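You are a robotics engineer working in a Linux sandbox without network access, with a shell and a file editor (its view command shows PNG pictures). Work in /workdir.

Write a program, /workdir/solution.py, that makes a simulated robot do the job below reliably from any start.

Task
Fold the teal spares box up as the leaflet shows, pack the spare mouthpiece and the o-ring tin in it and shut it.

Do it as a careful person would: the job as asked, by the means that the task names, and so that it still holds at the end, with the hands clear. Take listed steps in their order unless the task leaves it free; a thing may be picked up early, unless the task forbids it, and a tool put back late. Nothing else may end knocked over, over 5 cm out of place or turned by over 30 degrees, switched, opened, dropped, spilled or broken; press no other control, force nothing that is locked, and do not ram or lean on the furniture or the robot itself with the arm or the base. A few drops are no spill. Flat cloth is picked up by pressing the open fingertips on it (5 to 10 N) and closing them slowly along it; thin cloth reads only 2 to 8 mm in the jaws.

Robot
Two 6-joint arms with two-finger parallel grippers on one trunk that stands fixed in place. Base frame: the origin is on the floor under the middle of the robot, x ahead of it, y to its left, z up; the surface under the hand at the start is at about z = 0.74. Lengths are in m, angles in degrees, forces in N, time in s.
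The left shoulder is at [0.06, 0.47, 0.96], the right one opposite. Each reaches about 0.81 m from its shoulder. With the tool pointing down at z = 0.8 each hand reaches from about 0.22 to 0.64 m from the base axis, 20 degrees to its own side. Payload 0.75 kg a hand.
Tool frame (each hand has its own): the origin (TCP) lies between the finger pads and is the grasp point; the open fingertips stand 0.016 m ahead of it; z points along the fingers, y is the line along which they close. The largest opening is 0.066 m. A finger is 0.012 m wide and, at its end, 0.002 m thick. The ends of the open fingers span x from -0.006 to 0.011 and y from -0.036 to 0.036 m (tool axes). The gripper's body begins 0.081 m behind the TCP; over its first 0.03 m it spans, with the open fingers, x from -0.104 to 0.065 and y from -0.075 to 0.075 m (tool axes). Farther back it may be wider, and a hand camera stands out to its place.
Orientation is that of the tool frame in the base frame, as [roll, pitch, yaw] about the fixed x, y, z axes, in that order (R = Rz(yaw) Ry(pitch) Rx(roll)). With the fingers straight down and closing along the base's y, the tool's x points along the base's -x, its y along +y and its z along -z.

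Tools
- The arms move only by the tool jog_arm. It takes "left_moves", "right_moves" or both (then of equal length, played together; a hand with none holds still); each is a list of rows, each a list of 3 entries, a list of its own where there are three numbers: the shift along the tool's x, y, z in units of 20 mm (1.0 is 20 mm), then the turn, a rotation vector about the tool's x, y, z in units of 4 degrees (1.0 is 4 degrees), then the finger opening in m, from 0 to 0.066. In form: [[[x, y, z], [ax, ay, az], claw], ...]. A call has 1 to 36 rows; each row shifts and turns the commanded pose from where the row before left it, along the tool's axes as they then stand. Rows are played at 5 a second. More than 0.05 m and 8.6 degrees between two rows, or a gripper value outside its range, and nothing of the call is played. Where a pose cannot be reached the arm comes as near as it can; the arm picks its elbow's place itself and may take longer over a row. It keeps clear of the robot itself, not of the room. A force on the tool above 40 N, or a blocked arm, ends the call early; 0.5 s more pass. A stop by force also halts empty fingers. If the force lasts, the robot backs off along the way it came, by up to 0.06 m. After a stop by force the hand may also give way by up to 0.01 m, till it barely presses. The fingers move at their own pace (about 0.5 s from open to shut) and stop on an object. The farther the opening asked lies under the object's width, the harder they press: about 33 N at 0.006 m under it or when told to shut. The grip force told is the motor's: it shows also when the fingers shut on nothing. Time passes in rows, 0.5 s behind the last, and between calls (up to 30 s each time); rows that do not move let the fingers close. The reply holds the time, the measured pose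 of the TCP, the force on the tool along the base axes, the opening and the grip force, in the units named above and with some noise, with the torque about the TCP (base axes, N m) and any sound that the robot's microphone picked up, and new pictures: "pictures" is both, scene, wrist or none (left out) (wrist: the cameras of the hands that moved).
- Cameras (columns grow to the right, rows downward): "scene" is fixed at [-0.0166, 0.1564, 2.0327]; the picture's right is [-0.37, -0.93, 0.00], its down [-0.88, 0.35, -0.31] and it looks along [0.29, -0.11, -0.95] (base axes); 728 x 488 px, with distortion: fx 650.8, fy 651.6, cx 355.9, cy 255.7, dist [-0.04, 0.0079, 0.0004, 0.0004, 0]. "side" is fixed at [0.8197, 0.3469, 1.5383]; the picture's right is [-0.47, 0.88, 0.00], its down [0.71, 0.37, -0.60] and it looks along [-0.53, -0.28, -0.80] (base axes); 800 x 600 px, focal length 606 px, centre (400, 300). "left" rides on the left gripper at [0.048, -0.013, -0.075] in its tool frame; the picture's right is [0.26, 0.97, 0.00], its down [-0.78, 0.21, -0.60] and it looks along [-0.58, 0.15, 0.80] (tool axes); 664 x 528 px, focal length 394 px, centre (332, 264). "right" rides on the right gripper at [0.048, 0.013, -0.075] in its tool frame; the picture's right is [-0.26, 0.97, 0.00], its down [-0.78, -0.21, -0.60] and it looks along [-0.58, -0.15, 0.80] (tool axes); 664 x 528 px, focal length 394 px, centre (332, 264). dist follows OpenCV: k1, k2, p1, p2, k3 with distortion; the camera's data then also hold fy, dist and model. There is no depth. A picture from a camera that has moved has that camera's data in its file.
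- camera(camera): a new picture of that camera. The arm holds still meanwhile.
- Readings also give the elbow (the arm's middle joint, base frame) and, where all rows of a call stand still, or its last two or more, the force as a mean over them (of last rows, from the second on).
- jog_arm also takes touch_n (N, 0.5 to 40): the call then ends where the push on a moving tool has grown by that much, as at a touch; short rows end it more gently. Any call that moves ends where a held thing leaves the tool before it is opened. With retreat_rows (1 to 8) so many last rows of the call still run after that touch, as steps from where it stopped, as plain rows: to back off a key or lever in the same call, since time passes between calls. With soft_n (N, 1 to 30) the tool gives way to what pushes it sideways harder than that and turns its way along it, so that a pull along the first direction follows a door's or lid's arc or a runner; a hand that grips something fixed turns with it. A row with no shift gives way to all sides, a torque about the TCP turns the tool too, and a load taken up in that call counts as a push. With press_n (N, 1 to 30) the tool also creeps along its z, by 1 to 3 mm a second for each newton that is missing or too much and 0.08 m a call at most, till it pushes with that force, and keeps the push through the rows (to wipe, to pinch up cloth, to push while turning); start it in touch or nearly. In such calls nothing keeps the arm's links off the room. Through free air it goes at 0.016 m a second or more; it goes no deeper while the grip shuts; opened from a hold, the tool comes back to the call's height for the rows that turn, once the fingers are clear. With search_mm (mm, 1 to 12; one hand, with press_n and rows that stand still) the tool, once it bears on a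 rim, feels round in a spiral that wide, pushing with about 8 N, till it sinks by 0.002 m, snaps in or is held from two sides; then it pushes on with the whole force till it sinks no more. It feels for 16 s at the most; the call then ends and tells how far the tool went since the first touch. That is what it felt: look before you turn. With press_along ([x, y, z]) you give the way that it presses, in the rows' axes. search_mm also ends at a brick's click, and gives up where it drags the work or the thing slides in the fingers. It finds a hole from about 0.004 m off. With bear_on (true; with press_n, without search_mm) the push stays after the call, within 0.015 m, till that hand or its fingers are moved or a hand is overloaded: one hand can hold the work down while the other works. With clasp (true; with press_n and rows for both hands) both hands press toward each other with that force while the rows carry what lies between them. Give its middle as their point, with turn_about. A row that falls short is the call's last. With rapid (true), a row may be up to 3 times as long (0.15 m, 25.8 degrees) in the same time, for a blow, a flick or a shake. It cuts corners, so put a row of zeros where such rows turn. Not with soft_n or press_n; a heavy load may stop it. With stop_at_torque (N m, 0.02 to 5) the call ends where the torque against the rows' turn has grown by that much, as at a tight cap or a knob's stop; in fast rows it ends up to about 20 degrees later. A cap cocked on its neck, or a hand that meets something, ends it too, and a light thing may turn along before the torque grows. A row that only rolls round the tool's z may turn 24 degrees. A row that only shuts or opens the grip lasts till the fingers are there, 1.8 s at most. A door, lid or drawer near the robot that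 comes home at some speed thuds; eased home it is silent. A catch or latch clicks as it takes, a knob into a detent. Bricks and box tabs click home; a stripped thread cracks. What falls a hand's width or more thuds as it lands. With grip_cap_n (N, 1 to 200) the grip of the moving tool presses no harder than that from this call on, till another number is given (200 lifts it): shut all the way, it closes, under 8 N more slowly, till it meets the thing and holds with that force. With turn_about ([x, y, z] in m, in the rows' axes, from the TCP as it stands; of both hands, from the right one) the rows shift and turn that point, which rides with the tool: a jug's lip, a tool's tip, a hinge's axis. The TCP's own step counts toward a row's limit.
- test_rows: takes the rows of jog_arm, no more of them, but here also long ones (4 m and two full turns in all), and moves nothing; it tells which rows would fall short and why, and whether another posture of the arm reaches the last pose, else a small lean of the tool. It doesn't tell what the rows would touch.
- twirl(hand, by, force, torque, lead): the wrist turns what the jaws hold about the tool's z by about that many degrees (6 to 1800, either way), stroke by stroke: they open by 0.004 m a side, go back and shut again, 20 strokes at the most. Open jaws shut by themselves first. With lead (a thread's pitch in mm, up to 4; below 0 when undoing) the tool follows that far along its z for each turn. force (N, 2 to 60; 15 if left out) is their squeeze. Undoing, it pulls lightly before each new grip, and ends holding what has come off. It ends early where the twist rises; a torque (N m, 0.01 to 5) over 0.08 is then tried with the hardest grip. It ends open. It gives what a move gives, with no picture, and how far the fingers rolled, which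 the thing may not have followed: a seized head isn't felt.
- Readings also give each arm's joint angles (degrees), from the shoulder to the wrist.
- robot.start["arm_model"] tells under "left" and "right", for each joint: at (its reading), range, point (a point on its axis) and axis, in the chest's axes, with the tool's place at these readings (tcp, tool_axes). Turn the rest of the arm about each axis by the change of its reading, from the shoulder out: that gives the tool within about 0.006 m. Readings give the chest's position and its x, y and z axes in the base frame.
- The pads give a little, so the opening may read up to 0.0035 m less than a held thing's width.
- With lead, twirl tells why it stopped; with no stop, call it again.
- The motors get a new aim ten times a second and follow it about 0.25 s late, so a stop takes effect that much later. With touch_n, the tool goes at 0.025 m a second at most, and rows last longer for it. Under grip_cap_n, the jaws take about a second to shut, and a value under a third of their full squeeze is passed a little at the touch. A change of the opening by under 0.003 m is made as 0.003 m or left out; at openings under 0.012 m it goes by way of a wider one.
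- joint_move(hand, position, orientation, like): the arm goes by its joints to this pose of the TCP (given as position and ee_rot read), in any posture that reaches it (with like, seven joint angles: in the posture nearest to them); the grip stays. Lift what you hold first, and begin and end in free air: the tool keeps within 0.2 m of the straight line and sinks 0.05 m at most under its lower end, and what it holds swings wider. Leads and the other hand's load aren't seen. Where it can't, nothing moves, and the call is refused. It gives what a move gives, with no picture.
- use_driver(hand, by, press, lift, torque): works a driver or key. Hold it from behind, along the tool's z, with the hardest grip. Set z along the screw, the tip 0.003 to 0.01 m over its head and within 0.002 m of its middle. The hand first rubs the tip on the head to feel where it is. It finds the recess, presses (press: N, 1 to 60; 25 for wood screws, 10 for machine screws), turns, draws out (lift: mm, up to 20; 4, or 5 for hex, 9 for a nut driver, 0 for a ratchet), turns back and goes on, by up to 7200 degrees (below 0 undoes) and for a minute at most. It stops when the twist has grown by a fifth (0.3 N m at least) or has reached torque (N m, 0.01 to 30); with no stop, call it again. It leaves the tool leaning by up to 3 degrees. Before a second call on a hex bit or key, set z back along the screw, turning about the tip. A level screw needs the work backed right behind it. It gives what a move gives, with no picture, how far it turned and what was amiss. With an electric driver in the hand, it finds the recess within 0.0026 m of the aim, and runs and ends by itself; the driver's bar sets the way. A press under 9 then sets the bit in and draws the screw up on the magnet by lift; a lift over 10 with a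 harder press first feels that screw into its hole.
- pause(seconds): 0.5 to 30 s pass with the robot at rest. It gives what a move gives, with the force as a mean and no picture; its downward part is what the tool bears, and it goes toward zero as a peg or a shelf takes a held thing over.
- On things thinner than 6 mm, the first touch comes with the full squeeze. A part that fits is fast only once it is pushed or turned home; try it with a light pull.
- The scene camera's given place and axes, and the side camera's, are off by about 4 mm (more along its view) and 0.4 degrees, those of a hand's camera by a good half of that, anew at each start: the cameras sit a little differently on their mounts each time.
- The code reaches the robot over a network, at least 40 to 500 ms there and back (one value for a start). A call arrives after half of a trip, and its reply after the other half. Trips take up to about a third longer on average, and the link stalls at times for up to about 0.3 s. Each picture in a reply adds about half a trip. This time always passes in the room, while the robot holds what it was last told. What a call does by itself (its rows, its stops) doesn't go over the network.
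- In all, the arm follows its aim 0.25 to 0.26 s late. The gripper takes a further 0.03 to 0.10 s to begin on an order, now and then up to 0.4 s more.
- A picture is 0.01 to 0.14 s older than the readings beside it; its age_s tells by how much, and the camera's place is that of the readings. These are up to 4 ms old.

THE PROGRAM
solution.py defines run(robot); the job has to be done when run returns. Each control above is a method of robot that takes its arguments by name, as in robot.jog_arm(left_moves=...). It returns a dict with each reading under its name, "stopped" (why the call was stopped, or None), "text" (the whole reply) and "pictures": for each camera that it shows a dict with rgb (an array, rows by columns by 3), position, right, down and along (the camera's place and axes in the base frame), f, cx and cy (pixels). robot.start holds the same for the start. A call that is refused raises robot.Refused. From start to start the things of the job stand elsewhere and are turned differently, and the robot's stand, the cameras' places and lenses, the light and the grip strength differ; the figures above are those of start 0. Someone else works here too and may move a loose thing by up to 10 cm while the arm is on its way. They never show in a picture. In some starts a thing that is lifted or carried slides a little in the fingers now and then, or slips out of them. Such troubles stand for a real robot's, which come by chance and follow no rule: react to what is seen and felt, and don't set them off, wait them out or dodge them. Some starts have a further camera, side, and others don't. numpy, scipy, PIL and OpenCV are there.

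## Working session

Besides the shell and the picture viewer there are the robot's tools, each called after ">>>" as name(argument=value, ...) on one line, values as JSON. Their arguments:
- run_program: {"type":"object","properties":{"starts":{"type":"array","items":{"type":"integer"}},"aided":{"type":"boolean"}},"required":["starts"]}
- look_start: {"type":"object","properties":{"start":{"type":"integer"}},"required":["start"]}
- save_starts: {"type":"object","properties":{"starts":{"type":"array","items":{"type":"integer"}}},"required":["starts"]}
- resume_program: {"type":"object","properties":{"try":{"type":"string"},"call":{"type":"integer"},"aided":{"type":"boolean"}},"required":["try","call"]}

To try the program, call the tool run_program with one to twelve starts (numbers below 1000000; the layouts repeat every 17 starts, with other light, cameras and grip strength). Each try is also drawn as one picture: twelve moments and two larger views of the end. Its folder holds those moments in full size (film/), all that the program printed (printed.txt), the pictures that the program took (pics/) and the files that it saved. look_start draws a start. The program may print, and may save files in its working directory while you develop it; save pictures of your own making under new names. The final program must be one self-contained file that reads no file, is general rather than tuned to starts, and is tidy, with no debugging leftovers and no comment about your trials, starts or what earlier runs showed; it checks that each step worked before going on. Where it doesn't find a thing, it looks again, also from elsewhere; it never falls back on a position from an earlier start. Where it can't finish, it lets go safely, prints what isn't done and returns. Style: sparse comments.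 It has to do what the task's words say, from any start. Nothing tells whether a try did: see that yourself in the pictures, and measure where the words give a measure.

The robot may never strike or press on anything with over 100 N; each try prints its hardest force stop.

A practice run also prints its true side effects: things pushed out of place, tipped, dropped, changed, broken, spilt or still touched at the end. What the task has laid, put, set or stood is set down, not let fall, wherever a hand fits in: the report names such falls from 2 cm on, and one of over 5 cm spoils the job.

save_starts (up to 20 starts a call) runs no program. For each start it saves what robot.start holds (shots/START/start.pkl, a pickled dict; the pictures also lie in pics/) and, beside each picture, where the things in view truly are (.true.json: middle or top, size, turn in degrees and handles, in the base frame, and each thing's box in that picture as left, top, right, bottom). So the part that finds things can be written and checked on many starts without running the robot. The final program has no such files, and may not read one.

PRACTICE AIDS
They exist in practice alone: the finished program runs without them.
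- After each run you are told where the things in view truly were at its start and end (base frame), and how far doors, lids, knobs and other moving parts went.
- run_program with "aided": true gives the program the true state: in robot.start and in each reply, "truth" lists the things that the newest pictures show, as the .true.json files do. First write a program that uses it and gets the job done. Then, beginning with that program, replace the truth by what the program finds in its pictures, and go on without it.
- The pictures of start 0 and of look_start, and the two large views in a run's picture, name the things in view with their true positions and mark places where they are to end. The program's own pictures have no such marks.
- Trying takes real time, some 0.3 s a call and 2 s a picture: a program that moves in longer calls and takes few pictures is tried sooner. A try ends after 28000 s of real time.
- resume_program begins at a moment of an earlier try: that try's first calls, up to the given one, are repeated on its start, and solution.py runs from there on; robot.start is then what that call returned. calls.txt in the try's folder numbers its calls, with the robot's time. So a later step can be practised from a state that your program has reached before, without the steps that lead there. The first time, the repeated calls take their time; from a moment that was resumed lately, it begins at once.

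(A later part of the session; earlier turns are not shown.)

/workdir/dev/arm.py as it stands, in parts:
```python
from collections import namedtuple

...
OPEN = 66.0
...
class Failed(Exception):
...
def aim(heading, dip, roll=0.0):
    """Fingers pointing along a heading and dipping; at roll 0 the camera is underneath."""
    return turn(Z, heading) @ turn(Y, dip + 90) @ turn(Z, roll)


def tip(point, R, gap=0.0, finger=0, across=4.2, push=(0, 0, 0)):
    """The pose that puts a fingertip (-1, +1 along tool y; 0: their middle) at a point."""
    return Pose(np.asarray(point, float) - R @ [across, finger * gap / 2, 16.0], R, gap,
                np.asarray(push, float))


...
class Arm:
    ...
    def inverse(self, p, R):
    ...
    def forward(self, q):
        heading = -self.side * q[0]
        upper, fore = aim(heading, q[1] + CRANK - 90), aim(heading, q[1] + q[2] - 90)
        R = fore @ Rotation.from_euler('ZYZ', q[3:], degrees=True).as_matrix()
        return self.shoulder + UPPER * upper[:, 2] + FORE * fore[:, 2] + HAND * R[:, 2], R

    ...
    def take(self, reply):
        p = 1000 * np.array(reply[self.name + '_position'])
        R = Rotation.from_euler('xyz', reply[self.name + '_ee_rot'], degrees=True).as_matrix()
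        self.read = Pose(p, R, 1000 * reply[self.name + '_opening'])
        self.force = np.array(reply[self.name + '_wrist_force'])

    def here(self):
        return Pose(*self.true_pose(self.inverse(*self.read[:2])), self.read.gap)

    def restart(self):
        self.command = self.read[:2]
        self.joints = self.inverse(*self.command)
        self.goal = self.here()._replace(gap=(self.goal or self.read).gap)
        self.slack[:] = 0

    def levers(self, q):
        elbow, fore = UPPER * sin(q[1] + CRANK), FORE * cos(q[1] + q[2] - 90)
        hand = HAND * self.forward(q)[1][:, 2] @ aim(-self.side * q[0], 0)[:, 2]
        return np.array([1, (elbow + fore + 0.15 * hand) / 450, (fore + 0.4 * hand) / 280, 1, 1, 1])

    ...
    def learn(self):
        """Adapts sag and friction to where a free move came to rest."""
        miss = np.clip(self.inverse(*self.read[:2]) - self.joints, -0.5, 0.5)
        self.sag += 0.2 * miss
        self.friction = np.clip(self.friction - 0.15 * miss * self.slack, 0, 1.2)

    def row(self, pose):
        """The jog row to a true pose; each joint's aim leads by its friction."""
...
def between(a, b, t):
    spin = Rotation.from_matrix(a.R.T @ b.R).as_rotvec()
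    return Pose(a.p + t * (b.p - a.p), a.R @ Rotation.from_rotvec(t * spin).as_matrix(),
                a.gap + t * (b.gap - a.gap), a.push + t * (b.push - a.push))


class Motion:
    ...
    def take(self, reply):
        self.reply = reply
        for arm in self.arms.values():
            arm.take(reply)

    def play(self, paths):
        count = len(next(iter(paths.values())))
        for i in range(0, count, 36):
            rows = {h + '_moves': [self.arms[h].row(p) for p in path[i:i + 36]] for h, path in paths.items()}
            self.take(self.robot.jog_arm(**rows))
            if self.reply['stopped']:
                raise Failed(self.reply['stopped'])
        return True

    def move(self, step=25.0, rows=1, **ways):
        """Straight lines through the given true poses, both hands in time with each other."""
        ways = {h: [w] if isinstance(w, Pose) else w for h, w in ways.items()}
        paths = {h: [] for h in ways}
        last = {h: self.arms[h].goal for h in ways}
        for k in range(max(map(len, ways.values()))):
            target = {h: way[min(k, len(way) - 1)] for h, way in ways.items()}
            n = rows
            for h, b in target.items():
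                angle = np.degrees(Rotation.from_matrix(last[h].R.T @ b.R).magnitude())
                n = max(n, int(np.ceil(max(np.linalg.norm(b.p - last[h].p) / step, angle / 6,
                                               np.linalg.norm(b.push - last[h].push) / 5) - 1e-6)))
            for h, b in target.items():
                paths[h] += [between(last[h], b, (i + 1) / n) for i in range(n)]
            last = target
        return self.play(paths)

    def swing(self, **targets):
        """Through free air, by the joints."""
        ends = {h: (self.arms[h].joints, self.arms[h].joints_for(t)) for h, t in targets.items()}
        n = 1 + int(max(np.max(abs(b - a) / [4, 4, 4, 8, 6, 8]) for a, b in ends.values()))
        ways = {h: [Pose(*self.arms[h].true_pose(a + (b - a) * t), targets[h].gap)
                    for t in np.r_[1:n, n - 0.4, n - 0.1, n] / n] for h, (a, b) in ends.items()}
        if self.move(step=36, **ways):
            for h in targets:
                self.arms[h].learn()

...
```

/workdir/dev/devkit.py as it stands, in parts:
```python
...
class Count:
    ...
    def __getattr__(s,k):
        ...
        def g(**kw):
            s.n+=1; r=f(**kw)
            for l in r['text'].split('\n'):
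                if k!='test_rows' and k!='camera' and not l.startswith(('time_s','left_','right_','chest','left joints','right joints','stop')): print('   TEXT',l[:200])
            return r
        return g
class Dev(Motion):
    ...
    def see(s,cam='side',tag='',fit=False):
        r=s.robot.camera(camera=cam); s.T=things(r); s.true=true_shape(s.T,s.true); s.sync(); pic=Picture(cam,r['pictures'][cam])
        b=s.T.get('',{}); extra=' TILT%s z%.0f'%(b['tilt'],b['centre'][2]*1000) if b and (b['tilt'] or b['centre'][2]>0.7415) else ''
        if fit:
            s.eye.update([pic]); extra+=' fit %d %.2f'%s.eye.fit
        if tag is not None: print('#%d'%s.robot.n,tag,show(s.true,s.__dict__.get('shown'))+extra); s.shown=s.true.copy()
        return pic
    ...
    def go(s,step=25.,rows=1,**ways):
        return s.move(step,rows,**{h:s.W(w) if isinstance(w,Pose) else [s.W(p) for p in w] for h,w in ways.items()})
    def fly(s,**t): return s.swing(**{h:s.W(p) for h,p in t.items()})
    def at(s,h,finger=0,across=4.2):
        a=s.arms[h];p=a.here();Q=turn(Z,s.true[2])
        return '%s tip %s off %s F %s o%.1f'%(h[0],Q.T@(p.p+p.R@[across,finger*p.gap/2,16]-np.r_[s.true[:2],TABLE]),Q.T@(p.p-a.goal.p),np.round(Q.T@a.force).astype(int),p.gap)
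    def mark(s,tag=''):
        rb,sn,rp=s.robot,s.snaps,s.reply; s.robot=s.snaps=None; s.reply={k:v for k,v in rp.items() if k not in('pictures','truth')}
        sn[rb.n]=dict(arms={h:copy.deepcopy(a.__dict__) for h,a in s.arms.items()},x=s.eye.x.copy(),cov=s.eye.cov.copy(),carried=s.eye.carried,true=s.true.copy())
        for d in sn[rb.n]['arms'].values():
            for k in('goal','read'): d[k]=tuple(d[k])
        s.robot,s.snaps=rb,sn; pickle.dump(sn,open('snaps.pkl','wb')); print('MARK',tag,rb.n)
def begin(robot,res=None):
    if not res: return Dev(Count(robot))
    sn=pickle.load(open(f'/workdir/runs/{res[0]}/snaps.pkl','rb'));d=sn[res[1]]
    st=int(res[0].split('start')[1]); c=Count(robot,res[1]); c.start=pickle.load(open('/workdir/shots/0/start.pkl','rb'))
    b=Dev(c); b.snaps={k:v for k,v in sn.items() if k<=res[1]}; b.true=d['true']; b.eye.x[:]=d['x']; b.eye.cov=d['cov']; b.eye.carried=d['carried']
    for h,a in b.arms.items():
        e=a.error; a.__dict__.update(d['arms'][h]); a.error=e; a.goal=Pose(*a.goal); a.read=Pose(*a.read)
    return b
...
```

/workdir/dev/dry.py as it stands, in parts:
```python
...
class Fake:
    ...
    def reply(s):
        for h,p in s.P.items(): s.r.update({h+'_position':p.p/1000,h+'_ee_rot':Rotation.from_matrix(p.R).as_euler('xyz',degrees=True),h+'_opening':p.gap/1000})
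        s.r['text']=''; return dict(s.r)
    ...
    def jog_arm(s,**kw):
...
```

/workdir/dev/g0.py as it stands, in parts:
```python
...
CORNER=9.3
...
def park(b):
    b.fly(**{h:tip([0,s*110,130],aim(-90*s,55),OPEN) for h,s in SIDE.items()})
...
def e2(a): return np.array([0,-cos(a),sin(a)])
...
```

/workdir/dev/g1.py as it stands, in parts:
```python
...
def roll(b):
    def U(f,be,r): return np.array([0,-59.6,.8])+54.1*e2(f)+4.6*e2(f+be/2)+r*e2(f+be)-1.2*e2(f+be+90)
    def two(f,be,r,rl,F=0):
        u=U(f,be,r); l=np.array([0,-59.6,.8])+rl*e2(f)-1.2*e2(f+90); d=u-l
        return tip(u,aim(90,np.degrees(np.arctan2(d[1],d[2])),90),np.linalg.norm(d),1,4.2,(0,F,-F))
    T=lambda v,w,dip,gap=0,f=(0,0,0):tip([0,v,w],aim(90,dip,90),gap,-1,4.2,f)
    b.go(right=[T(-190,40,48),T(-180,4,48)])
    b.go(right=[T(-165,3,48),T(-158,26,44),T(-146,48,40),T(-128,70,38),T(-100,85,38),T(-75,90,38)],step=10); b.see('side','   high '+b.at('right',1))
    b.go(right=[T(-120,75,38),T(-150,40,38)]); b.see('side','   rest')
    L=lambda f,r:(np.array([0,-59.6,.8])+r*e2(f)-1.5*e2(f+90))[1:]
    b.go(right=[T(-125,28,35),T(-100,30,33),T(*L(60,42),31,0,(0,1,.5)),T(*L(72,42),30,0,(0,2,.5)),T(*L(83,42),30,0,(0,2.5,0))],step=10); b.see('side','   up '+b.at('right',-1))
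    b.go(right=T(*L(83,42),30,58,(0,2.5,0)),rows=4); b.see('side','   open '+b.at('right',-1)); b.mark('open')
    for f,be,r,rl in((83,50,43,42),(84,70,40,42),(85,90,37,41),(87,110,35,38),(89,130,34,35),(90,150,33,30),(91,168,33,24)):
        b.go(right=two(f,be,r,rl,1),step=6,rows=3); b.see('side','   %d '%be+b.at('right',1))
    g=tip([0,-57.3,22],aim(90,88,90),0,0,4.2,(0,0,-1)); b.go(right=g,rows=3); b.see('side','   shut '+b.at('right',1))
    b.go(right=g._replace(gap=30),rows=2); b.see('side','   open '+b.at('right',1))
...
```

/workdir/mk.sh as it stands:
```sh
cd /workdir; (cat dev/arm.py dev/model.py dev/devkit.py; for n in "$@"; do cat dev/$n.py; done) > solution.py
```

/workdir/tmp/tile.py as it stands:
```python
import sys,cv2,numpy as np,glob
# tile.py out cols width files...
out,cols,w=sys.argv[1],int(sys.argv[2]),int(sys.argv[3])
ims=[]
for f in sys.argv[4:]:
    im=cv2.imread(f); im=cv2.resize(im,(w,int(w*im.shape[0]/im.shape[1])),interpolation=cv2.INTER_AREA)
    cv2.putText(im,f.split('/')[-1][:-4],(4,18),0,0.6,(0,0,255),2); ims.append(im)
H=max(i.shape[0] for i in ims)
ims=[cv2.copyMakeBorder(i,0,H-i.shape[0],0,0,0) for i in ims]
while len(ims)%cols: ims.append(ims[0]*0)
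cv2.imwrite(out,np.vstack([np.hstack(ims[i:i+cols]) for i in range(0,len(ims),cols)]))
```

>>> resume_program(try="018_start0", call=69, aided=true)

```text
start 0: the program ran to its end; ended at 478 s after 77 calls; force stops 0; side effects: parcel is still touched; parcel inner is still touched; picture: runs/022_start0/film.png
truly, at the start (base frame, m): teal spares box middle [0.359, -0.031, 0.741], turned -12.0 degrees; spare mouthpiece middle [0.379, 0.291, 0.749], turned 10.0 degrees; teal spares box inside top [0.359, -0.029, 0.742], turned -12.0 degrees; o-ring tin middle [0.393, -0.251, 0.748], turned -88.0 degrees; teal spares box lid middle [0.395, 0.135, 0.741], turned to -0.0 degrees (shut 90.0, open 0.0); teal spares box lid flap middle [0.412, 0.212, 0.741], turned to -0.0 degrees (shut 90.0, open 0.0); teal spares box left lid wing middle [0.301, 0.159, 0.741], turned to 0.0 degrees (shut 90.0, open 0.0); teal spares box back wall middle [0.378, 0.054, 0.741], turned to -0.0 degrees (shut 90.0, open 0.0); teal spares box right lid wing middle [0.491, 0.118, 0.741], turned to 0.0 degrees (shut 90.0, open 0.0); teal spares box inner wall middle [0.328, -0.172, 0.741], turned to -0.0 degrees (shut 90.0, open 0.0); teal spares box wall top middle [0.334, -0.144, 0.741], turned to -0.0 degrees (shut 90.0, open 0.0); teal spares box left back ear middle [0.272, 0.076, 0.741], turned to 0.0 degrees (shut 90.0, open 0.0); teal spares box front wall middle [0.341, -0.115, 0.741], turned to -0.0 degrees (shut 90.0, open 0.0); teal spares box right front ear middle [0.446, -0.138, 0.741], turned to -0.0 degrees (shut 90.0, open 0.0); teal spares box right back ear middle [0.483, 0.031, 0.741], turned to 0.0 degrees (shut 90.0, open 0.0); teal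 spares box left front ear middle [0.235, -0.092, 0.741], turned to -0.0 degrees (shut 90.0, open 0.0)
truly, at the end (base frame, m): teal spares box middle [0.364, 0.002, 0.741], turned 0.0 degrees; spare mouthpiece middle [0.379, 0.291, 0.749], turned 10.0 degrees; teal spares box inside top [0.364, 0.003, 0.742], turned 0.0 degrees; o-ring tin middle [0.393, -0.251, 0.748], turned -88.0 degrees; teal spares box wall top middle [0.364, -0.055, 0.795], turned to 100.6 degrees (shut 90.0, open 0.0); teal spares box inner wall middle [0.364, -0.036, 0.773], turned to 40.6 degrees (shut 90.0, open 0.0); teal spares box front wall middle [0.364, -0.058, 0.768], turned to 90.4 degrees (shut 90.0, open 0.0); teal spares box back wall middle [0.364, 0.088, 0.741], turned to 0.3 degrees (shut 90.0, open 0.0); teal spares box right back ear middle [0.416, 0.059, 0.768], turned to 88.7 degrees (shut 90.0, open 0.0); teal spares box right front ear middle [0.416, -0.056, 0.768], turned to 90.0 degrees (shut 90.0, open 0.0); teal spares box left back ear middle [0.312, 0.06, 0.768], turned to 86.8 degrees (shut 90.0, open 0.0); teal spares box left front ear middle [0.312, -0.056, 0.768], turned to 90.0 degrees (shut 90.0, open 0.0); teal spares box right side middle [0.445, 0.002, 0.768], turned to 90.0 degrees (shut 90.0, open 0.0); teal spares box left side middle [0.283, 0.002, 0.768], turned to 90.0 degrees (shut 90.0, open 0.0); teal spares box lid middle [0.364, 0.171, 0.741], turned to -0.4 degrees (shut 90.0, open 0.0); teal spares box right lid wing middle [0.461, 0.175, 0.741], turned to 0.3 degrees (shut 90.0, open 0.0)
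truly, parts that move: teal spares box lid turns from 90 (shut) to 0 (open) degrees: -0 at the start, -0.4 to 0.9 on the way, -0.4 at the end; teal spares box lid flap turns from 90 (shut) to 0 (open) degrees: -0 at the start, -0 to 0.2 on the way, 0.2 at the end; teal spares box left lid wing turns from 90 (shut) to 0 (open) degrees: 0 at the start, 0 to 0.5 on the way, 0.4 at the end; teal spares box back wall turns from 90 (shut) to 0 (open) degrees: -0 at the start, -1.2 to 0.6 on the way, 0.3 at the end; teal spares box right lid wing turns from 90 (shut) to 0 (open) degrees: 0 at the start, 0 to 0.3 on the way, 0.3 at the end; teal spares box inner wall turns from 90 (shut) to 0 (open) degrees: -0 at the start, -0 to 40.6 on the way, 40.6 at the end; teal spares box wall top turns from 90 (shut) to 0 (open) degrees: -0 at the start, -0.4 to 100.6 on the way, 100.6 at the end; teal spares box left back ear turns from 90 (shut) to 0 (open) degrees: 0 at the start, -7.2 to 150.4 on the way, 86.8 at the end
#74 dragged l tip [  0.2 101.6   1.6] off [0.3 1.5 1. ] F [ 4 -2  6] o0.0r tip [  -0.4 -101.     0.6] off [-0.4 -0.9  0. ] F [ 4 -1  6] o0.0 [360.9 -0.3 -0.5] WT1 S+88 F+-11 B+-11 S-143 F--7 B--7
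#76 dragged 
MARK dragged 77
#86 front ear+ [361.9 -0.4 -0.5] S+89 F+90
#95 front ear- [362.8 -0.6 -0.3] F+89 S-88 F-89
#105 back ear+ WT-0 IW1 S+90 B+89 F-88
#117 back ear- FW-1 IW0 S+89 B-87
MARK ears 118
r tip [  -0.3 -177.    -1.2] off [-0.2 -1.  -0.8] F [ 2  0 10] o65.9
r tip [  -2.9 -170.9   -0.7] off [-2.6  0.6 -0.3] F [-2 -6  0] o65.9
#124    lift r tip [  -3.2 -147.8   42.3] off [-3.2 -0.  -2.7] F [-1 -4  0] o65.9 [363.9 0.7 0.0] FW5 WT28 IW22
MARK front 126
#129    high r tip [  2.5 -77.4  89.6] off [ 2.4 -2.5 -0.4] F [-3 -3  1] o0.0 FW65 WT20 IW15
#131    rest FW29 WT11 IW8
#133    up r tip [ -3.2 -64.5  43.8] off [-3.2  1.7  1.5] F [-2 -2  3] o0.0 FW85 WT10 IW7 F-89
#135    open r tip [ -2.  -64.2  42.3] off [-1.9  2.2  0.2] F [ 0 -2 -3] o58.3 FW90 WT19 IW13 F+91 F-91
MARK open 135
#137    50 r tip [ -1.8 -35.2  91.5] off [-1.9  0.7 -0.3] F [ 0 -1 -1] o58.7 WT20 IW14 F+90 F-90
#139    70 r tip [ -0.9 -27.2  78.3] off [-1.1  0.2  0.7] F [ 0 -1 -1] o51.8 WT34 IW21
#141    90 r tip [ -0.1 -22.5  65.7] off [-0.3  1.2  2.4] F [-2 -5  3] o46.8 WT53
#143    110 r tip [  0.1 -23.9  51. ] off [-0.1  1.1  2.2] F [-2 -4  2] o38.9 WT76 S-89
#145    130 r tip [  0.8 -29.   40.8] off [0.8 0.1 4.2] F [-2 -5  4] o32.0 WT94 S+90 S-90
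FAILED stopped in row 3 (right hand): the held thing left the tool; the commanded pose is now the measured one
```

```bash
cd /workdir
python3 - <<'EOF'
s=open('/workdir/dev/arm.py').read()
old=s[s.index("    def play(self, paths):"):s.index("    def move(self, step")]
new='''    def play(self, paths):
        """Plays the poses row by row. A call that ends because the jaws lost something is taken up again."""
        done, count = 0, len(next(iter(paths.values())))
        while done < count:
            rows = {h + '_moves': [self.arms[h].row(p) for p in path[done:done + 36]] for h, path in paths.items()}
            self.take(self.robot.jog_arm(**rows))
            stop = self.reply['stopped']
            if stop or 'out of reach' in self.reply['text']:
                for h in paths:
                    self.arms[h].restart()
                if not stop or 'left the tool' not in stop:
                    raise Failed(stop or 'a pose was out of reach')
            done += int(re.search(r'row (\\d+)', stop).group(1)) if stop else 36
            if stop and done >= count:
                done = count - 1

'''
s=s.replace(old,new).replace("from collections import namedtuple","import re\nfrom collections import namedtuple")
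s=s.replace("""        if self.move(step=36, **ways):
            for h in targets:
                self.arms[h].learn()""","""        self.move(step=36, **ways)
        for h in targets:
            self.arms[h].learn()""")
open('/workdir/dev/arm.py','w').write(s)
s=open('/workdir/dev/g1.py').read()
i=s.index("    for f,be,r,rl in((83,50")
s=s[:i]+"def roll2(b):\n    def U(f,be,r): return np.array([0,-59.6,.8])+54.1*e2(f)+4.6*e2(f+be/2)+r*e2(f+be)-1.2*e2(f+be+90)\n"+s[s.index("    def two("):s.index("    T=lambda v,w,dip")]+s[i:]
s=s.replace("((83,50,43,42),(84,70,40,42),(85,90,37,41),(87,110,35,38),(89,130,34,35),(90,150,33,30),(91,168,33,24))","((87,70,40,42),(88,90,37,41),(89,110,35,38),(90,130,34,35),(90,150,33,30),(91,168,33,24))")
open('/workdir/dev/g1.py','w').write(s)
s=open('/workdir/dev/devkit.py').read()
s=s.replace("            return r\n","            if r.get('stopped'): print('   STOP',r['stopped'][:90])\n            return r\n")
open('/workdir/dev/devkit.py','w').write(s)
EOF
cat > dev/f4.py <<'EOF'
RES=('022_start0',135)
def main(robot):
    b=begin(robot,RES); roll2(b)
    b.go(right=tip([0,-57,90],aim(90,88,90),30),left=[tip([0,42,1],aim(-90,41),0,0,CORNER),tip([0,80,60],aim(-90,45),0,0,CORNER)]); print(b.at('right'),b.at('left',0,CORNER)); park(b); b.see('side','end'); b.see('right',None); b.see('left',None); b.mark('rolled')
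EOF
sh mk.sh g0 g1 f4
```

```text
(no output)
```

>>> resume_program(try="022_start0", call=135, aided=true)

```text
start 0: the program ran to its end; ended at 493 s after 23 calls; force stops 0; side effects: none; picture: runs/023_start0/film.png
truly, at the start (base frame, m): teal spares box middle [0.359, -0.031, 0.741], turned -12.0 degrees; spare mouthpiece middle [0.379, 0.291, 0.749], turned 10.0 degrees; teal spares box inside top [0.359, -0.029, 0.742], turned -12.0 degrees; o-ring tin middle [0.393, -0.251, 0.748], turned -88.0 degrees; teal spares box lid middle [0.395, 0.135, 0.741], turned to -0.0 degrees (shut 90.0, open 0.0); teal spares box lid flap middle [0.412, 0.212, 0.741], turned to -0.0 degrees (shut 90.0, open 0.0); teal spares box left lid wing middle [0.301, 0.159, 0.741], turned to 0.0 degrees (shut 90.0, open 0.0); teal spares box back wall middle [0.378, 0.054, 0.741], turned to -0.0 degrees (shut 90.0, open 0.0); teal spares box right lid wing middle [0.491, 0.118, 0.741], turned to 0.0 degrees (shut 90.0, open 0.0); teal spares box inner wall middle [0.328, -0.172, 0.741], turned to -0.0 degrees (shut 90.0, open 0.0); teal spares box wall top middle [0.334, -0.144, 0.741], turned to -0.0 degrees (shut 90.0, open 0.0); teal spares box left back ear middle [0.272, 0.076, 0.741], turned to 0.0 degrees (shut 90.0, open 0.0); teal spares box front wall middle [0.341, -0.115, 0.741], turned to -0.0 degrees (shut 90.0, open 0.0); teal spares box right front ear middle [0.446, -0.138, 0.741], turned to -0.0 degrees (shut 90.0, open 0.0); teal spares box right back ear middle [0.483, 0.031, 0.741], turned to 0.0 degrees (shut 90.0, open 0.0); teal spares box left front ear middle [0.235, -0.092, 0.741], turned to -0.0 degrees (shut 90.0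, open 0.0)
truly, at the end (base frame, m): teal spares box middle [0.368, 0.02, 0.741], turned 1.0 degrees; spare mouthpiece middle [0.38, 0.3, 0.749], turned 1.0 degrees; teal spares box inside top [0.368, 0.021, 0.742], turned 1.0 degrees; o-ring tin middle [0.393, -0.251, 0.748], turned -88.0 degrees; teal spares box wall top middle [0.368, -0.038, 0.796], turned to 74.0 degrees (shut 90.0, open 0.0); teal spares box front wall middle [0.368, -0.04, 0.768], turned to 89.5 degrees (shut 90.0, open 0.0); teal spares box inner wall middle [0.368, -0.034, 0.77], turned to 102.2 degrees (shut 90.0, open 0.0); teal spares box right front ear middle [0.42, -0.037, 0.768], turned to 89.6 degrees (shut 90.0, open 0.0); teal spares box left front ear middle [0.316, -0.038, 0.768], turned to 89.6 degrees (shut 90.0, open 0.0); teal spares box right back ear middle [0.419, 0.078, 0.768], turned to 88.7 degrees (shut 90.0, open 0.0); teal spares box left back ear middle [0.314, 0.078, 0.768], turned to 86.8 degrees (shut 90.0, open 0.0); teal spares box back wall middle [0.367, 0.106, 0.741], turned to -0.0 degrees (shut 90.0, open 0.0); teal spares box lid middle [0.366, 0.189, 0.741], turned to -0.0 degrees (shut 90.0, open 0.0); teal spares box right side middle [0.449, 0.021, 0.768], turned to 89.5 degrees (shut 90.0, open 0.0); teal spares box left side middle [0.286, 0.019, 0.768], turned to 88.7 degrees (shut 90.0, open 0.0); teal spares box right lid wing middle [0.463, 0.194, 0.741], turned to 0.3 degrees (shut 90.0, open 0.0)
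truly, parts that move: teal spares box lid turns from 90 (shut) to 0 (open) degrees: -0 at the start, -0.4 to 0.9 on the way, -0 at the end; teal spares box lid flap turns from 90 (shut) to 0 (open) degrees: -0 at the start, -0 to 0.2 on the way, 0.2 at the end; teal spares box left lid wing turns from 90 (shut) to 0 (open) degrees: 0 at the start, 0 to 0.5 on the way, 0.4 at the end; teal spares box back wall turns from 90 (shut) to 0 (open) degrees: -0 at the start, -1.2 to 0.8 on the way, -0 at the end; teal spares box right lid wing turns from 90 (shut) to 0 (open) degrees: 0 at the start, 0 to 0.3 on the way, 0.3 at the end; teal spares box inner wall turns from 90 (shut) to 0 (open) degrees: -0 at the start, -0 to 102.5 on the way, 102.2 at the end; teal spares box wall top turns from 90 (shut) to 0 (open) degrees: -0 at the start, -0.4 to 101.9 on the way, 74 at the end; teal spares box left back ear turns from 90 (shut) to 0 (open) degrees: 0 at the start, -7.2 to 150.4 on the way, 86.8 at the end
#137    70 r tip [ -1.3 -22.3  76.6] off [-1.3  1.2  1. ] F [ 0 -1  0] o51.5 [364.0 1.2 0.0] FW90 WT39 IW21 S+89 F+90 B+89 S-88 F-90 B-87
#139    90 r tip [ -0.4 -20.2  62.9] off [-0.5  1.4  2.1] F [-2 -4  2] o44.6 WT58
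#141    110 r tip [  0.2 -23.   50.7] off [0.1 0.3 3.2] F [-3 -6  4] o38.9 WT76 S-89
#143    130 r tip [  1.1 -28.2  40.5] off [ 1.  -0.1  4.4] F [-2 -6  4] o32.8 WT93 IW23
   STOP stopped in row 3 (right hand): the held thing left the tool; the commanded pose is now the
#146    150 r tip [  1.1 -35.7  34.2] off [1.1 1.9 6. ] F [ 2 -1  3] o23.0 [364.0 5.1 0.0] WT101 IW38 S+90 S-90
   STOP stopped in row 3 (right hand): the held thing left the tool; the commanded pose is now the
#149    168 r tip [  2.6 -40.6  34.5] off [ 2.4  5.6 11.3] F [2 2 4] o13.7 [365.2 13.1 0.7] WT102 IW58
#151    shut r tip [  3.2 -48.4  36.5] off [ 3.   5.3 14.4] F [3 4 2] o6.5 [367.5 19.8 0.7] WT74 IW102 S-89
#153    open r tip [  2.6 -36.1  35.7] off [ 2.3  6.  12.8] F [-3 -5  1] o29.5 
r tip [  0.6 -51.6 102.2] off [ 0.5  5.1 12.2] F [ 2  2 -2] o29.5 l tip [ 7.3 70.5 82.8] off [ 6.9 -8.4 22.5] F [ 2 -1 -2] o0.0
#156 end 
MARK rolled 158
```

```bash
cd /workdir
python3 - <<'EOF'
s=open('/workdir/dev/arm.py').read()
old=s[s.index("    def restart(self):"):s.index("    def levers(")]
new='''    def restart(self):
        """After a stop the arm is told to stay where it is."""
        self.joints = self.inverse(*self.read[:2])
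        self.command = self.forward(self.joints - self.sag * self.levers(self.joints))
        self.goal = self.here()._replace(gap=(self.goal or self.read).gap)
        self.slack[:], self.bent = 0, np.zeros(6)

'''
s=s.replace(old,new)
old=s[s.index("    def play(self, paths):"):s.index("    def move(self, step")]
new='''    def play(self, paths):
        """Plays the poses row by row. A call that ends because the jaws lost something is taken up again."""
        while any(paths.values()):
            rows = {h + '_moves': [self.arms[h].row(p) for p in path[:36]] for h, path in paths.items()}
            self.take(self.robot.jog_arm(**rows))
            stop = self.reply['stopped'] or ('out of reach' if 'out of reach' in self.reply['text'] else None)
            if not stop:
                paths = {h: path[36:] for h, path in paths.items()}
                continue
            count = max(map(len, paths.values()))
            paths = {h: paths.get(h, [arm.goal] * count) for h, arm in self.arms.items()}
            for arm in self.arms.values():
                arm.restart()
            if 'left the tool' not in stop:
                raise Failed(stop)
            row = min(int(re.search(r'row (\\d+)', stop).group(1)), count) - 1
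            paths = {h: [between(self.arms[h].goal, path[row], t) for t in (0.3, 0.7)] + path[row:]
                     for h, path in paths.items()}

'''
s=s.replace(old,new)
open('/workdir/dev/arm.py','w').write(s)
s=open('/workdir/dev/g1.py').read()
s=s.replace("(90,150,33,30),(91,168,33,24))","(90,150,37,27),(90,165,40,18))").replace("g=tip([0,-57.3,22]","g=tip([0,-57.3,14]")
open('/workdir/dev/g1.py','w').write(s)
EOF
sh mk.sh g0 g1 f4
```

```text
(no output)
```

>>> resume_program(try="022_start0", call=135, aided=true)

```text
start 0: the program ran to its end; ended at 491 s after 22 calls; force stops 0; side effects: none; picture: runs/024_start0/film.png
truly, at the start (base frame, m): teal spares box middle [0.359, -0.031, 0.741], turned -12.0 degrees; spare mouthpiece middle [0.379, 0.291, 0.749], turned 10.0 degrees; teal spares box inside top [0.359, -0.029, 0.742], turned -12.0 degrees; o-ring tin middle [0.393, -0.251, 0.748], turned -88.0 degrees; teal spares box lid middle [0.395, 0.135, 0.741], turned to -0.0 degrees (shut 90.0, open 0.0); teal spares box lid flap middle [0.412, 0.212, 0.741], turned to -0.0 degrees (shut 90.0, open 0.0); teal spares box left lid wing middle [0.301, 0.159, 0.741], turned to 0.0 degrees (shut 90.0, open 0.0); teal spares box back wall middle [0.378, 0.054, 0.741], turned to -0.0 degrees (shut 90.0, open 0.0); teal spares box right lid wing middle [0.491, 0.118, 0.741], turned to 0.0 degrees (shut 90.0, open 0.0); teal spares box inner wall middle [0.328, -0.172, 0.741], turned to -0.0 degrees (shut 90.0, open 0.0); teal spares box wall top middle [0.334, -0.144, 0.741], turned to -0.0 degrees (shut 90.0, open 0.0); teal spares box left back ear middle [0.272, 0.076, 0.741], turned to 0.0 degrees (shut 90.0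, open 0.0); teal spares box front wall middle [0.341, -0.115, 0.741], turned to -0.0 degrees (shut 90.0, open 0.0); teal spares box right front ear middle [0.446, -0.138, 0.741], turned to -0.0 degrees (shut 90.0, open 0.0); teal spares box right back ear middle [0.483, 0.031, 0.741], turned to 0.0 degrees (shut 90.0, open 0.0); teal spares box left front ear middle [0.235, -0.092, 0.741], turned to -0.0 degrees (shut 90.0, open 0.0)
truly, at the end (base frame, m): teal spares box middle [0.364, 0.003, 0.741], turned 0.0 degrees; spare mouthpiece middle [0.379, 0.291, 0.749], turned 10.0 degrees; teal spares box inside top [0.364, 0.004, 0.742], turned 0.0 degrees; o-ring tin middle [0.393, -0.251, 0.748], turned -88.0 degrees; teal spares box inner wall middle [0.364, -0.063, 0.796], turned to 52.8 degrees (shut 90.0, open 0.0); teal spares box wall top middle [0.365, -0.089, 0.786], turned to 56.9 degrees (shut 90.0, open 0.0); teal spares box front wall middle [0.364, -0.073, 0.762], turned to 51.8 degrees (shut 90.0, open 0.0); teal spares box left front ear middle [0.312, -0.055, 0.769], turned to 88.9 degrees (shut 90.0, open 0.0); teal spares box right front ear middle [0.416, -0.054, 0.768], turned to 89.4 degrees (shut 90.0, open 0.0); teal spares box right back ear middle [0.416, 0.061, 0.768], turned to 88.7 degrees (shut 90.0, open 0.0); teal spares box left back ear middle [0.311, 0.061, 0.769], turned to 86.8 degrees (shut 90.0, open 0.0); teal spares box back wall middle [0.364, 0.09, 0.741], turned to 0.0 degrees (shut 90.0, open 0.0); teal spares box lid middle [0.363, 0.173, 0.741], turned to -0.1 degrees (shut 90.0, open 0.0); teal spares box right lid wing middle [0.461, 0.176, 0.741], turned to 0.3 degrees (shut 90.0, open 0.0); teal spares box left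 side middle [0.282, 0.003, 0.768], turned to 88.3 degrees (shut 90.0, open 0.0); teal spares box right side middle [0.445, 0.003, 0.768], turned to 89.5 degrees (shut 90.0, open 0.0)
truly, parts that move: teal spares box lid turns from 90 (shut) to 0 (open) degrees: -0 at the start, -0.4 to -0 on the way, -0.1 at the end; teal spares box lid flap turns from 90 (shut) to 0 (open) degrees: -0 at the start, -0 to 0.2 on the way, 0.2 at the end; teal spares box left lid wing turns from 90 (shut) to 0 (open) degrees: 0 at the start, 0 to 0.4 on the way, 0.4 at the end; teal spares box back wall turns from 90 (shut) to 0 (open) degrees: -0 at the start, -0 to 0.3 on the way, 0 at the end; teal spares box right lid wing turns from 90 (shut) to 0 (open) degrees: 0 at the start, 0 to 0.3 on the way, 0.3 at the end; teal spares box inner wall turns from 90 (shut) to 0 (open) degrees: -0 at the start, -0 to 103.8 on the way, 52.8 at the end; teal spares box wall top turns from 90 (shut) to 0 (open) degrees: -0 at the start, -0 to 101.8 on the way, 56.9 at the end; teal spares box left back ear turns from 90 (shut) to 0 (open) degrees: 0 at the start, 0 to 86.8 on the way, 86.8 at the end
#137    70 r tip [ -1.3 -22.6  77.1] off [-1.3  1.   1.3] F [ 0 -1  0] o51.5 [363.9 1.1 0.1] FW90 WT38 IW21 S+89 F+90 B+89 S-88 F-91 B-87
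#139    90 r tip [ -0.4 -19.9  62.8] off [-0.3  1.7  2.1] F [-3 -4  3] o44.6 WT58
#141    110 r tip [  0.5 -22.9  50.5] off [0.4 0.5 3. ] F [-3 -6  4] o38.9 WT77 S-89
#143    130 r tip [  1.5 -28.4  40.4] off [ 1.3 -0.1  4.3] F [-2 -6  4] o32.4 WT94 IW23
#145    150 r tip [  2.7 -36.7  31. ] off [ 2.6 -1.4  6.3] F [-3 -8  7] o25.9 WT101 IW39 S+90 S-90
   STOP stopped in row 3 (right hand): the held thing left the tool; the commanded pose is now the
#148    165 r tip [  3.8 -45.   23.8] off [ 3.6 -1.2  6.6] F [ 0 -2 11] o16.6 [364.0 2.3 0.2] WT102 IW60
#150    shut r tip [  3.9 -53.1  24.7] off [ 3.8  0.5 10.6] F [-1 -1 10] o7.2 [364.0 3.3 0.2] WT73 IW104 S-89
#152    open r tip [  2.4 -43.4  16.7] off [ 2.3 -1.2  2.1] F [-2 -3  1] o30.2 FW89 WT82 IW79
r tip [ -0.3 -57.8  86.5] off [-0.3 -0.7 -3.5] F [ 1  0 -2] o30.2 l tip [-1.4 81.5 57.5] off [-1.3  1.3 -2.4] F [ 3 -3 -2] o0.0
#155 end [364.2 2.7 0.2] FW52 WT57 IW53 F+89 S-88 F-89
MARK rolled 157
```

```bash
cd /workdir; python3 - <<'EOF'
s=open('/workdir/dev/g1.py').read()
i=s.index("    for f,be,r,rl in((87,70")
s=s[:i]+'''    I=lambda v,w,dip,gap,f=(0,0,0):tip([0,v,w],aim(90,dip,90),gap,1,4.2,f)
    b.go(right=[two(*a,1) for a in((87,70,40,42),(88,90,37,41),(89,110,35,38))]+[I(-27,35,92,36,(0,0,-2))],step=6,rows=3); b.see('side','   130 '+b.at('right',1))
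    b.go(right=[I(-34,24,95,32,(0,-1,-3)),I(-39,13,97,28,(0,-2,-3))],step=6,rows=3); b.see('side','   160 '+b.at('right',1)); b.see('left',None)
    g=tip([0,-59,12],aim(90,97,90),0,0,4.2,(0,0,-1)); b.go(right=g,rows=4); print(b.reply['text'][-300:],b.reply.keys()); b.see('side','   shut '+b.at('right',1)); b.see('left',None)
    b.go(right=g._replace(gap=30),rows=2); b.see('side','   open '+b.at('right',1))
'''
open('/workdir/dev/g1.py','w').write(s)
EOF
python3 dev/dry.py g0,g1,f4 364 0 0;sh mk.sh g0 g1 f4
```

```text
('main', 0) {'ltab': 3, 'lftab': -12}
leaflet foot must lie beyond x=405
```

>>> resume_program(try="022_start0", call=135, aided=true)

```text
start 0: the program ran to its end; ended at 486 s after 15 calls; force stops 0; side effects: none; picture: runs/025_start0/film.png
truly, at the start (base frame, m): teal spares box middle [0.359, -0.031, 0.741], turned -12.0 degrees; spare mouthpiece middle [0.379, 0.291, 0.749], turned 10.0 degrees; teal spares box inside top [0.359, -0.029, 0.742], turned -12.0 degrees; o-ring tin middle [0.393, -0.251, 0.748], turned -88.0 degrees; teal spares box lid middle [0.395, 0.135, 0.741], turned to -0.0 degrees (shut 90.0, open 0.0); teal spares box lid flap middle [0.412, 0.212, 0.741], turned to -0.0 degrees (shut 90.0, open 0.0); teal spares box left lid wing middle [0.301, 0.159, 0.741], turned to 0.0 degrees (shut 90.0, open 0.0); teal spares box back wall middle [0.378, 0.054, 0.741], turned to -0.0 degrees (shut 90.0, open 0.0); teal spares box right lid wing middle [0.491, 0.118, 0.741], turned to 0.0 degrees (shut 90.0, open 0.0); teal spares box inner wall middle [0.328, -0.172, 0.741], turned to -0.0 degrees (shut 90.0, open 0.0); teal spares box wall top middle [0.334, -0.144, 0.741], turned to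 -0.0 degrees (shut 90.0, open 0.0); teal spares box left back ear middle [0.272, 0.076, 0.741], turned to 0.0 degrees (shut 90.0, open 0.0); teal spares box front wall middle [0.341, -0.115, 0.741], turned to -0.0 degrees (shut 90.0, open 0.0); teal spares box right front ear middle [0.446, -0.138, 0.741], turned to -0.0 degrees (shut 90.0, open 0.0); teal spares box right back ear middle [0.483, 0.031, 0.741], turned to 0.0 degrees (shut 90.0, open 0.0); teal spares box left front ear middle [0.235, -0.092, 0.741], turned to -0.0 degrees (shut 90.0, open 0.0)
truly, at the end (base frame, m): teal spares box middle [0.364, 0.001, 0.741], turned 0.0 degrees; spare mouthpiece middle [0.379, 0.291, 0.749], turned 10.0 degrees; teal spares box inside top [0.364, 0.003, 0.742], turned 0.0 degrees; o-ring tin middle [0.393, -0.251, 0.748], turned -88.0 degrees; teal spares box wall top middle [0.364, -0.056, 0.796], turned to 73.2 degrees (shut 90.0, open 0.0); teal spares box front wall middle [0.364, -0.058, 0.768], turned to 89.7 degrees (shut 90.0, open 0.0); teal spares box inner wall middle [0.364, -0.053, 0.77], turned to 105.7 degrees (shut 90.0, open 0.0); teal spares box right back ear middle [0.416, 0.059, 0.768], turned to 88.7 degrees (shut 90.0, open 0.0); teal spares box right front ear middle [0.416, -0.056, 0.768], turned to 89.6 degrees (shut 90.0, open 0.0); teal spares box left front ear middle [0.312, -0.056, 0.768], turned to 89.6 degrees (shut 90.0, open 0.0); teal spares box left back ear middle [0.311, 0.06, 0.768], turned to 86.8 degrees (shut 90.0, open 0.0); teal spares box back wall middle [0.364, 0.088, 0.741], turned to 0.2 degrees (shut 90.0, open 0.0); teal spares box lid middle [0.364, 0.171, 0.741], turned to -0.3 degrees (shut 90.0, open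 0.0); teal spares box right lid wing middle [0.461, 0.174, 0.741], turned to 0.3 degrees (shut 90.0, open 0.0); teal spares box right side middle [0.445, 0.001, 0.768], turned to 89.7 degrees (shut 90.0, open 0.0); teal spares box left lid wing middle [0.266, 0.174, 0.741], turned to 0.4 degrees (shut 90.0, open 0.0)
truly, parts that move: teal spares box lid turns from 90 (shut) to 0 (open) degrees: -0 at the start, -0.4 to -0 on the way, -0.3 at the end; teal spares box lid flap turns from 90 (shut) to 0 (open) degrees: -0 at the start, -0 to 0.2 on the way, 0.2 at the end; teal spares box left lid wing turns from 90 (shut) to 0 (open) degrees: 0 at the start, 0 to 0.4 on the way, 0.4 at the end; teal spares box back wall turns from 90 (shut) to 0 (open) degrees: -0 at the start, -0 to 0.3 on the way, 0.2 at the end; teal spares box right lid wing turns from 90 (shut) to 0 (open) degrees: 0 at the start, 0 to 0.3 on the way, 0.3 at the end; teal spares box inner wall turns from 90 (shut) to 0 (open) degrees: -0 at the start, -0 to 106.2 on the way, 105.7 at the end; teal spares box wall top turns from 90 (shut) to 0 (open) degrees: -0 at the start, -0 to 101.4 on the way, 73.2 at the end; teal spares box left back ear turns from 90 (shut) to 0 (open) degrees: 0 at the start, 0 to 86.8 on the way, 86.8 at the end
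#137    130 r tip [  0.3 -27.   36.2] off [0.2 0.1 1.1] F [-2 -4  4] o35.6 [363.9 1.4 -0.0] FW90 WT99 IW22 S+90 F+91 B+89 S-90 F-91 B-87
#139    160 r tip [ -0.  -41.3  11.3] off [ 0.1 -2.9 -1.7] F [-2 -3  3] o29.2 WT101 IW60
grasp_force: 7.7
right_joint angles: [54.4, 49.4, 0.0, 68.2, -1.9, 66.8, 59.6]
right_elbow: [0.215, -0.2532, 1.11]
right joints allow a turn about the tool's z of: [110.0, -230.0]
chest position: [-0.0001, -0.0002, 0.9599]
chest axes: [[1.0, 0.0, 0.0003], [0.0, 1.0, 0.0001], [-0.0003, -0.0001, 1.0]] dict_keys(['stopped', 'text', 'time_s', 'left_position', 'left_ee_rot', 'left_wrist_force', 'left_torque', 'left_opening', 'left_grasp_force', 'left_joint angles', 'left_elbow', 'right_position', 'right_ee_rot', 'right_wrist_force', 'right_torque', 'right_opening', 'right_grasp_force', 'right_joint angles', 'right_elbow', "right joints allow a turn about the tool's z of", 'chest position', 'chest axes', 'truth', 'pictures'])
#142    shut r tip [  0.1 -55.8  14.1] off [ 0.2 -0.2  2.5] F [4 3 3] o6.8 WT74 IW106 S-89
#145    open r tip [ -0.5 -43.9  12.8] off [-0.5  0.4  2.5] F [ 3  3 -1] o29.5 WT73
r tip [ -0.8 -57.9  88. ] off [-0.7 -0.9 -2. ] F [ 4  4 -1] o29.5 l tip [-0.8 79.8 58.2] off [-0.8 -0.2 -1.8] F [ 1 -2 -2] o0.0
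#148 end 
MARK rolled 150
```

```bash
cd /workdir; python3 - <<'EOF'
s=open('/workdir/dev/g1.py').read()
s=s.replace("b.go(right=g,rows=4); print(b.reply['text'][-300:],b.reply.keys()); b.see('side','   shut '+b.at('right',1)); b.see('left',None)","b.go(right=g,rows=4); b.go(right=g,rows=5); print(b.reply['right_grasp_force'],b.reply['text'][:100]); b.see('side','   shut '+b.at('right',1))")
open('/workdir/dev/g1.py','w').write(s)
EOF
cat > dev/f4.py <<'EOF'
RES=('022_start0',135)
def main(robot):
    b=begin(robot,RES); roll2(b)
    b.go(right=tip([0,-57,90],aim(90,88,90),30),left=[tip([0,42,1],aim(-90,41),0,0,CORNER),tip([0,80,60],aim(-90,45),0,0,CORNER)]); park(b); b.see('side','end')
    b.fly(left=tip([0,10,70],aim(-90,35),OPEN)); b.see('left',None); park(b); b.mark('rolled')
EOF
sh mk.sh g0 g1 f4
```

```text
(no output)
```

>>> resume_program(try="022_start0", call=135, aided=true)

```text
start 0: the program ran to its end; ended at 492 s after 16 calls; force stops 0; side effects: none; picture: runs/026_start0/film.png
truly, at the start (base frame, m): teal spares box middle [0.359, -0.031, 0.741], turned -12.0 degrees; spare mouthpiece middle [0.379, 0.291, 0.749], turned 10.0 degrees; teal spares box inside top [0.359, -0.029, 0.742], turned -12.0 degrees; o-ring tin middle [0.393, -0.251, 0.748], turned -88.0 degrees; teal spares box lid middle [0.395, 0.135, 0.741], turned to -0.0 degrees (shut 90.0, open 0.0); teal spares box lid flap middle [0.412, 0.212, 0.741], turned to -0.0 degrees (shut 90.0, open 0.0); teal spares box left lid wing middle [0.301, 0.159, 0.741], turned to 0.0 degrees (shut 90.0, open 0.0); teal spares box back wall middle [0.378, 0.054, 0.741], turned to -0.0 degrees (shut 90.0, open 0.0); teal spares box right lid wing middle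 [0.491, 0.118, 0.741], turned to 0.0 degrees (shut 90.0, open 0.0); teal spares box inner wall middle [0.328, -0.172, 0.741], turned to -0.0 degrees (shut 90.0, open 0.0); teal spares box wall top middle [0.334, -0.144, 0.741], turned to -0.0 degrees (shut 90.0, open 0.0); teal spares box left back ear middle [0.272, 0.076, 0.741], turned to 0.0 degrees (shut 90.0, open 0.0); teal spares box front wall middle [0.341, -0.115, 0.741], turned to -0.0 degrees (shut 90.0, open 0.0); teal spares box right front ear middle [0.446, -0.138, 0.741], turned to -0.0 degrees (shut 90.0, open 0.0); teal spares box right back ear middle [0.483, 0.031, 0.741], turned to 0.0 degrees (shut 90.0, open 0.0); teal spares box left front ear middle [0.235, -0.092, 0.741], turned to -0.0 degrees (shut 90.0, open 0.0)
truly, at the end (base frame, m): teal spares box middle [0.364, 0.0, 0.741], turned 0.0 degrees; spare mouthpiece middle [0.379, 0.291, 0.749], turned 10.0 degrees; teal spares box inside top [0.364, 0.002, 0.742], turned 0.0 degrees; o-ring tin middle [0.393, -0.251, 0.748], turned -88.0 degrees; teal spares box wall top middle [0.364, -0.092, 0.786], turned to 54.4 degrees (shut 90.0, open 0.0); teal spares box inner wall middle [0.364, -0.066, 0.795], turned to 58.1 degrees (shut 90.0, open 0.0); teal spares box front wall middle [0.364, -0.076, 0.762], turned to 51.6 degrees (shut 90.0, open 0.0); teal spares box right front ear middle [0.416, -0.057, 0.768], turned to 88.9 degrees (shut 90.0, open 0.0); teal spares box left back ear middle [0.311, 0.059, 0.769], turned to 86.8 degrees (shut 90.0, open 0.0); teal spares box left front ear middle [0.311, -0.057, 0.769], turned to 88.5 degrees (shut 90.0, open 0.0); teal spares box right back ear middle [0.416, 0.058, 0.768],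 turned to 88.7 degrees (shut 90.0, open 0.0); teal spares box back wall middle [0.364, 0.087, 0.741], turned to 0.0 degrees (shut 90.0, open 0.0); teal spares box lid middle [0.364, 0.17, 0.741], turned to -0.0 degrees (shut 90.0, open 0.0); teal spares box right lid wing middle [0.461, 0.173, 0.741], turned to 0.3 degrees (shut 90.0, open 0.0); teal spares box left lid wing middle [0.266, 0.173, 0.741], turned to 0.4 degrees (shut 90.0, open 0.0); teal spares box right side middle [0.445, 0.0, 0.768], turned to 89.5 degrees (shut 90.0, open 0.0)
truly, parts that move: teal spares box lid turns from 90 (shut) to 0 (open) degrees: -0 at the start, -0.4 to -0 on the way, -0 at the end; teal spares box lid flap turns from 90 (shut) to 0 (open) degrees: -0 at the start, -0 to 0.2 on the way, 0.2 at the end; teal spares box left lid wing turns from 90 (shut) to 0 (open) degrees: 0 at the start, 0 to 0.4 on the way, 0.4 at the end; teal spares box back wall turns from 90 (shut) to 0 (open) degrees: -0 at the start, -0 to 0.3 on the way, 0 at the end; teal spares box right lid wing turns from 90 (shut) to 0 (open) degrees: 0 at the start, 0 to 0.3 on the way, 0.3 at the end; teal spares box inner wall turns from 90 (shut) to 0 (open) degrees: -0 at the start, -0 to 107 on the way, 58.1 at the end; teal spares box wall top turns from 90 (shut) to 0 (open) degrees: -0 at the start, -0 to 101.5 on the way, 54.4 at the end; teal spares box left back ear turns from 90 (shut) to 0 (open) degrees: 0 at the start, 0 to 86.8 on the way, 86.8 at the end
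#137    130 r tip [  0.5 -26.8  36.8] off [0.4 0.  1.6] F [-2 -4  4] o36.0 [363.9 1.4 -0.0] FW90 WT99 IW21 S+90 F+91 B+89 S-90 F-91 B-87
#139    160 r tip [ -0.  -41.3  10.9] off [ 0.1 -2.8 -2. ] F [-3 -3  3] o29.2 WT102 IW60
24.4 time_s: 478.1
left_position: [0.3598, 0.0572, 0.7534]
left_ee_rot: [177.0, 46.7, 87.6]
left_wrist_fo
#143    shut r tip [ -0.  -56.2  13.6] off [ 0.  -0.2  2. ] F [3 1 0] o6.1 WT73 IW107 S-89
#145    open r tip [ -0.8 -43.7  12.1] off [-0.7  0.3  1.9] F [3 3 0] o30.2 FW89 WT74 IW90
#148 end [363.9 0.5 0.1] FW52 WT54 IW58 F+89 F-88
MARK rolled 151
```

```bash
cd /workdir; ls runs/025_start0/pics/*.png runs/026_start0/pics/*.png; python3 tmp/tile.py tmp/a.png 2 660 $(ls runs/025_start0/pics/*left.png) $(ls runs/026_start0/pics/*left.png) $(ls runs/023_start0/pics/*left.png)
```

```text
runs/025_start0/pics/171_side.png
runs/025_start0/pics/173_side.png
runs/025_start0/pics/175_side.png
runs/025_start0/pics/176_left.png
runs/025_start0/pics/178_side.png
runs/025_start0/pics/179_left.png
runs/025_start0/pics/181_side.png
runs/025_start0/pics/184_side.png
runs/025_start0/pics/185_right.png
runs/025_start0/pics/186_left.png
runs/026_start0/pics/171_side.png
runs/026_start0/pics/173_side.png
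runs/026_start0/pics/175_side.png
runs/026_start0/pics/176_left.png
runs/026_start0/pics/179_side.png
runs/026_start0/pics/181_side.png
runs/026_start0/pics/184_side.png
runs/026_start0/pics/186_left.png
```

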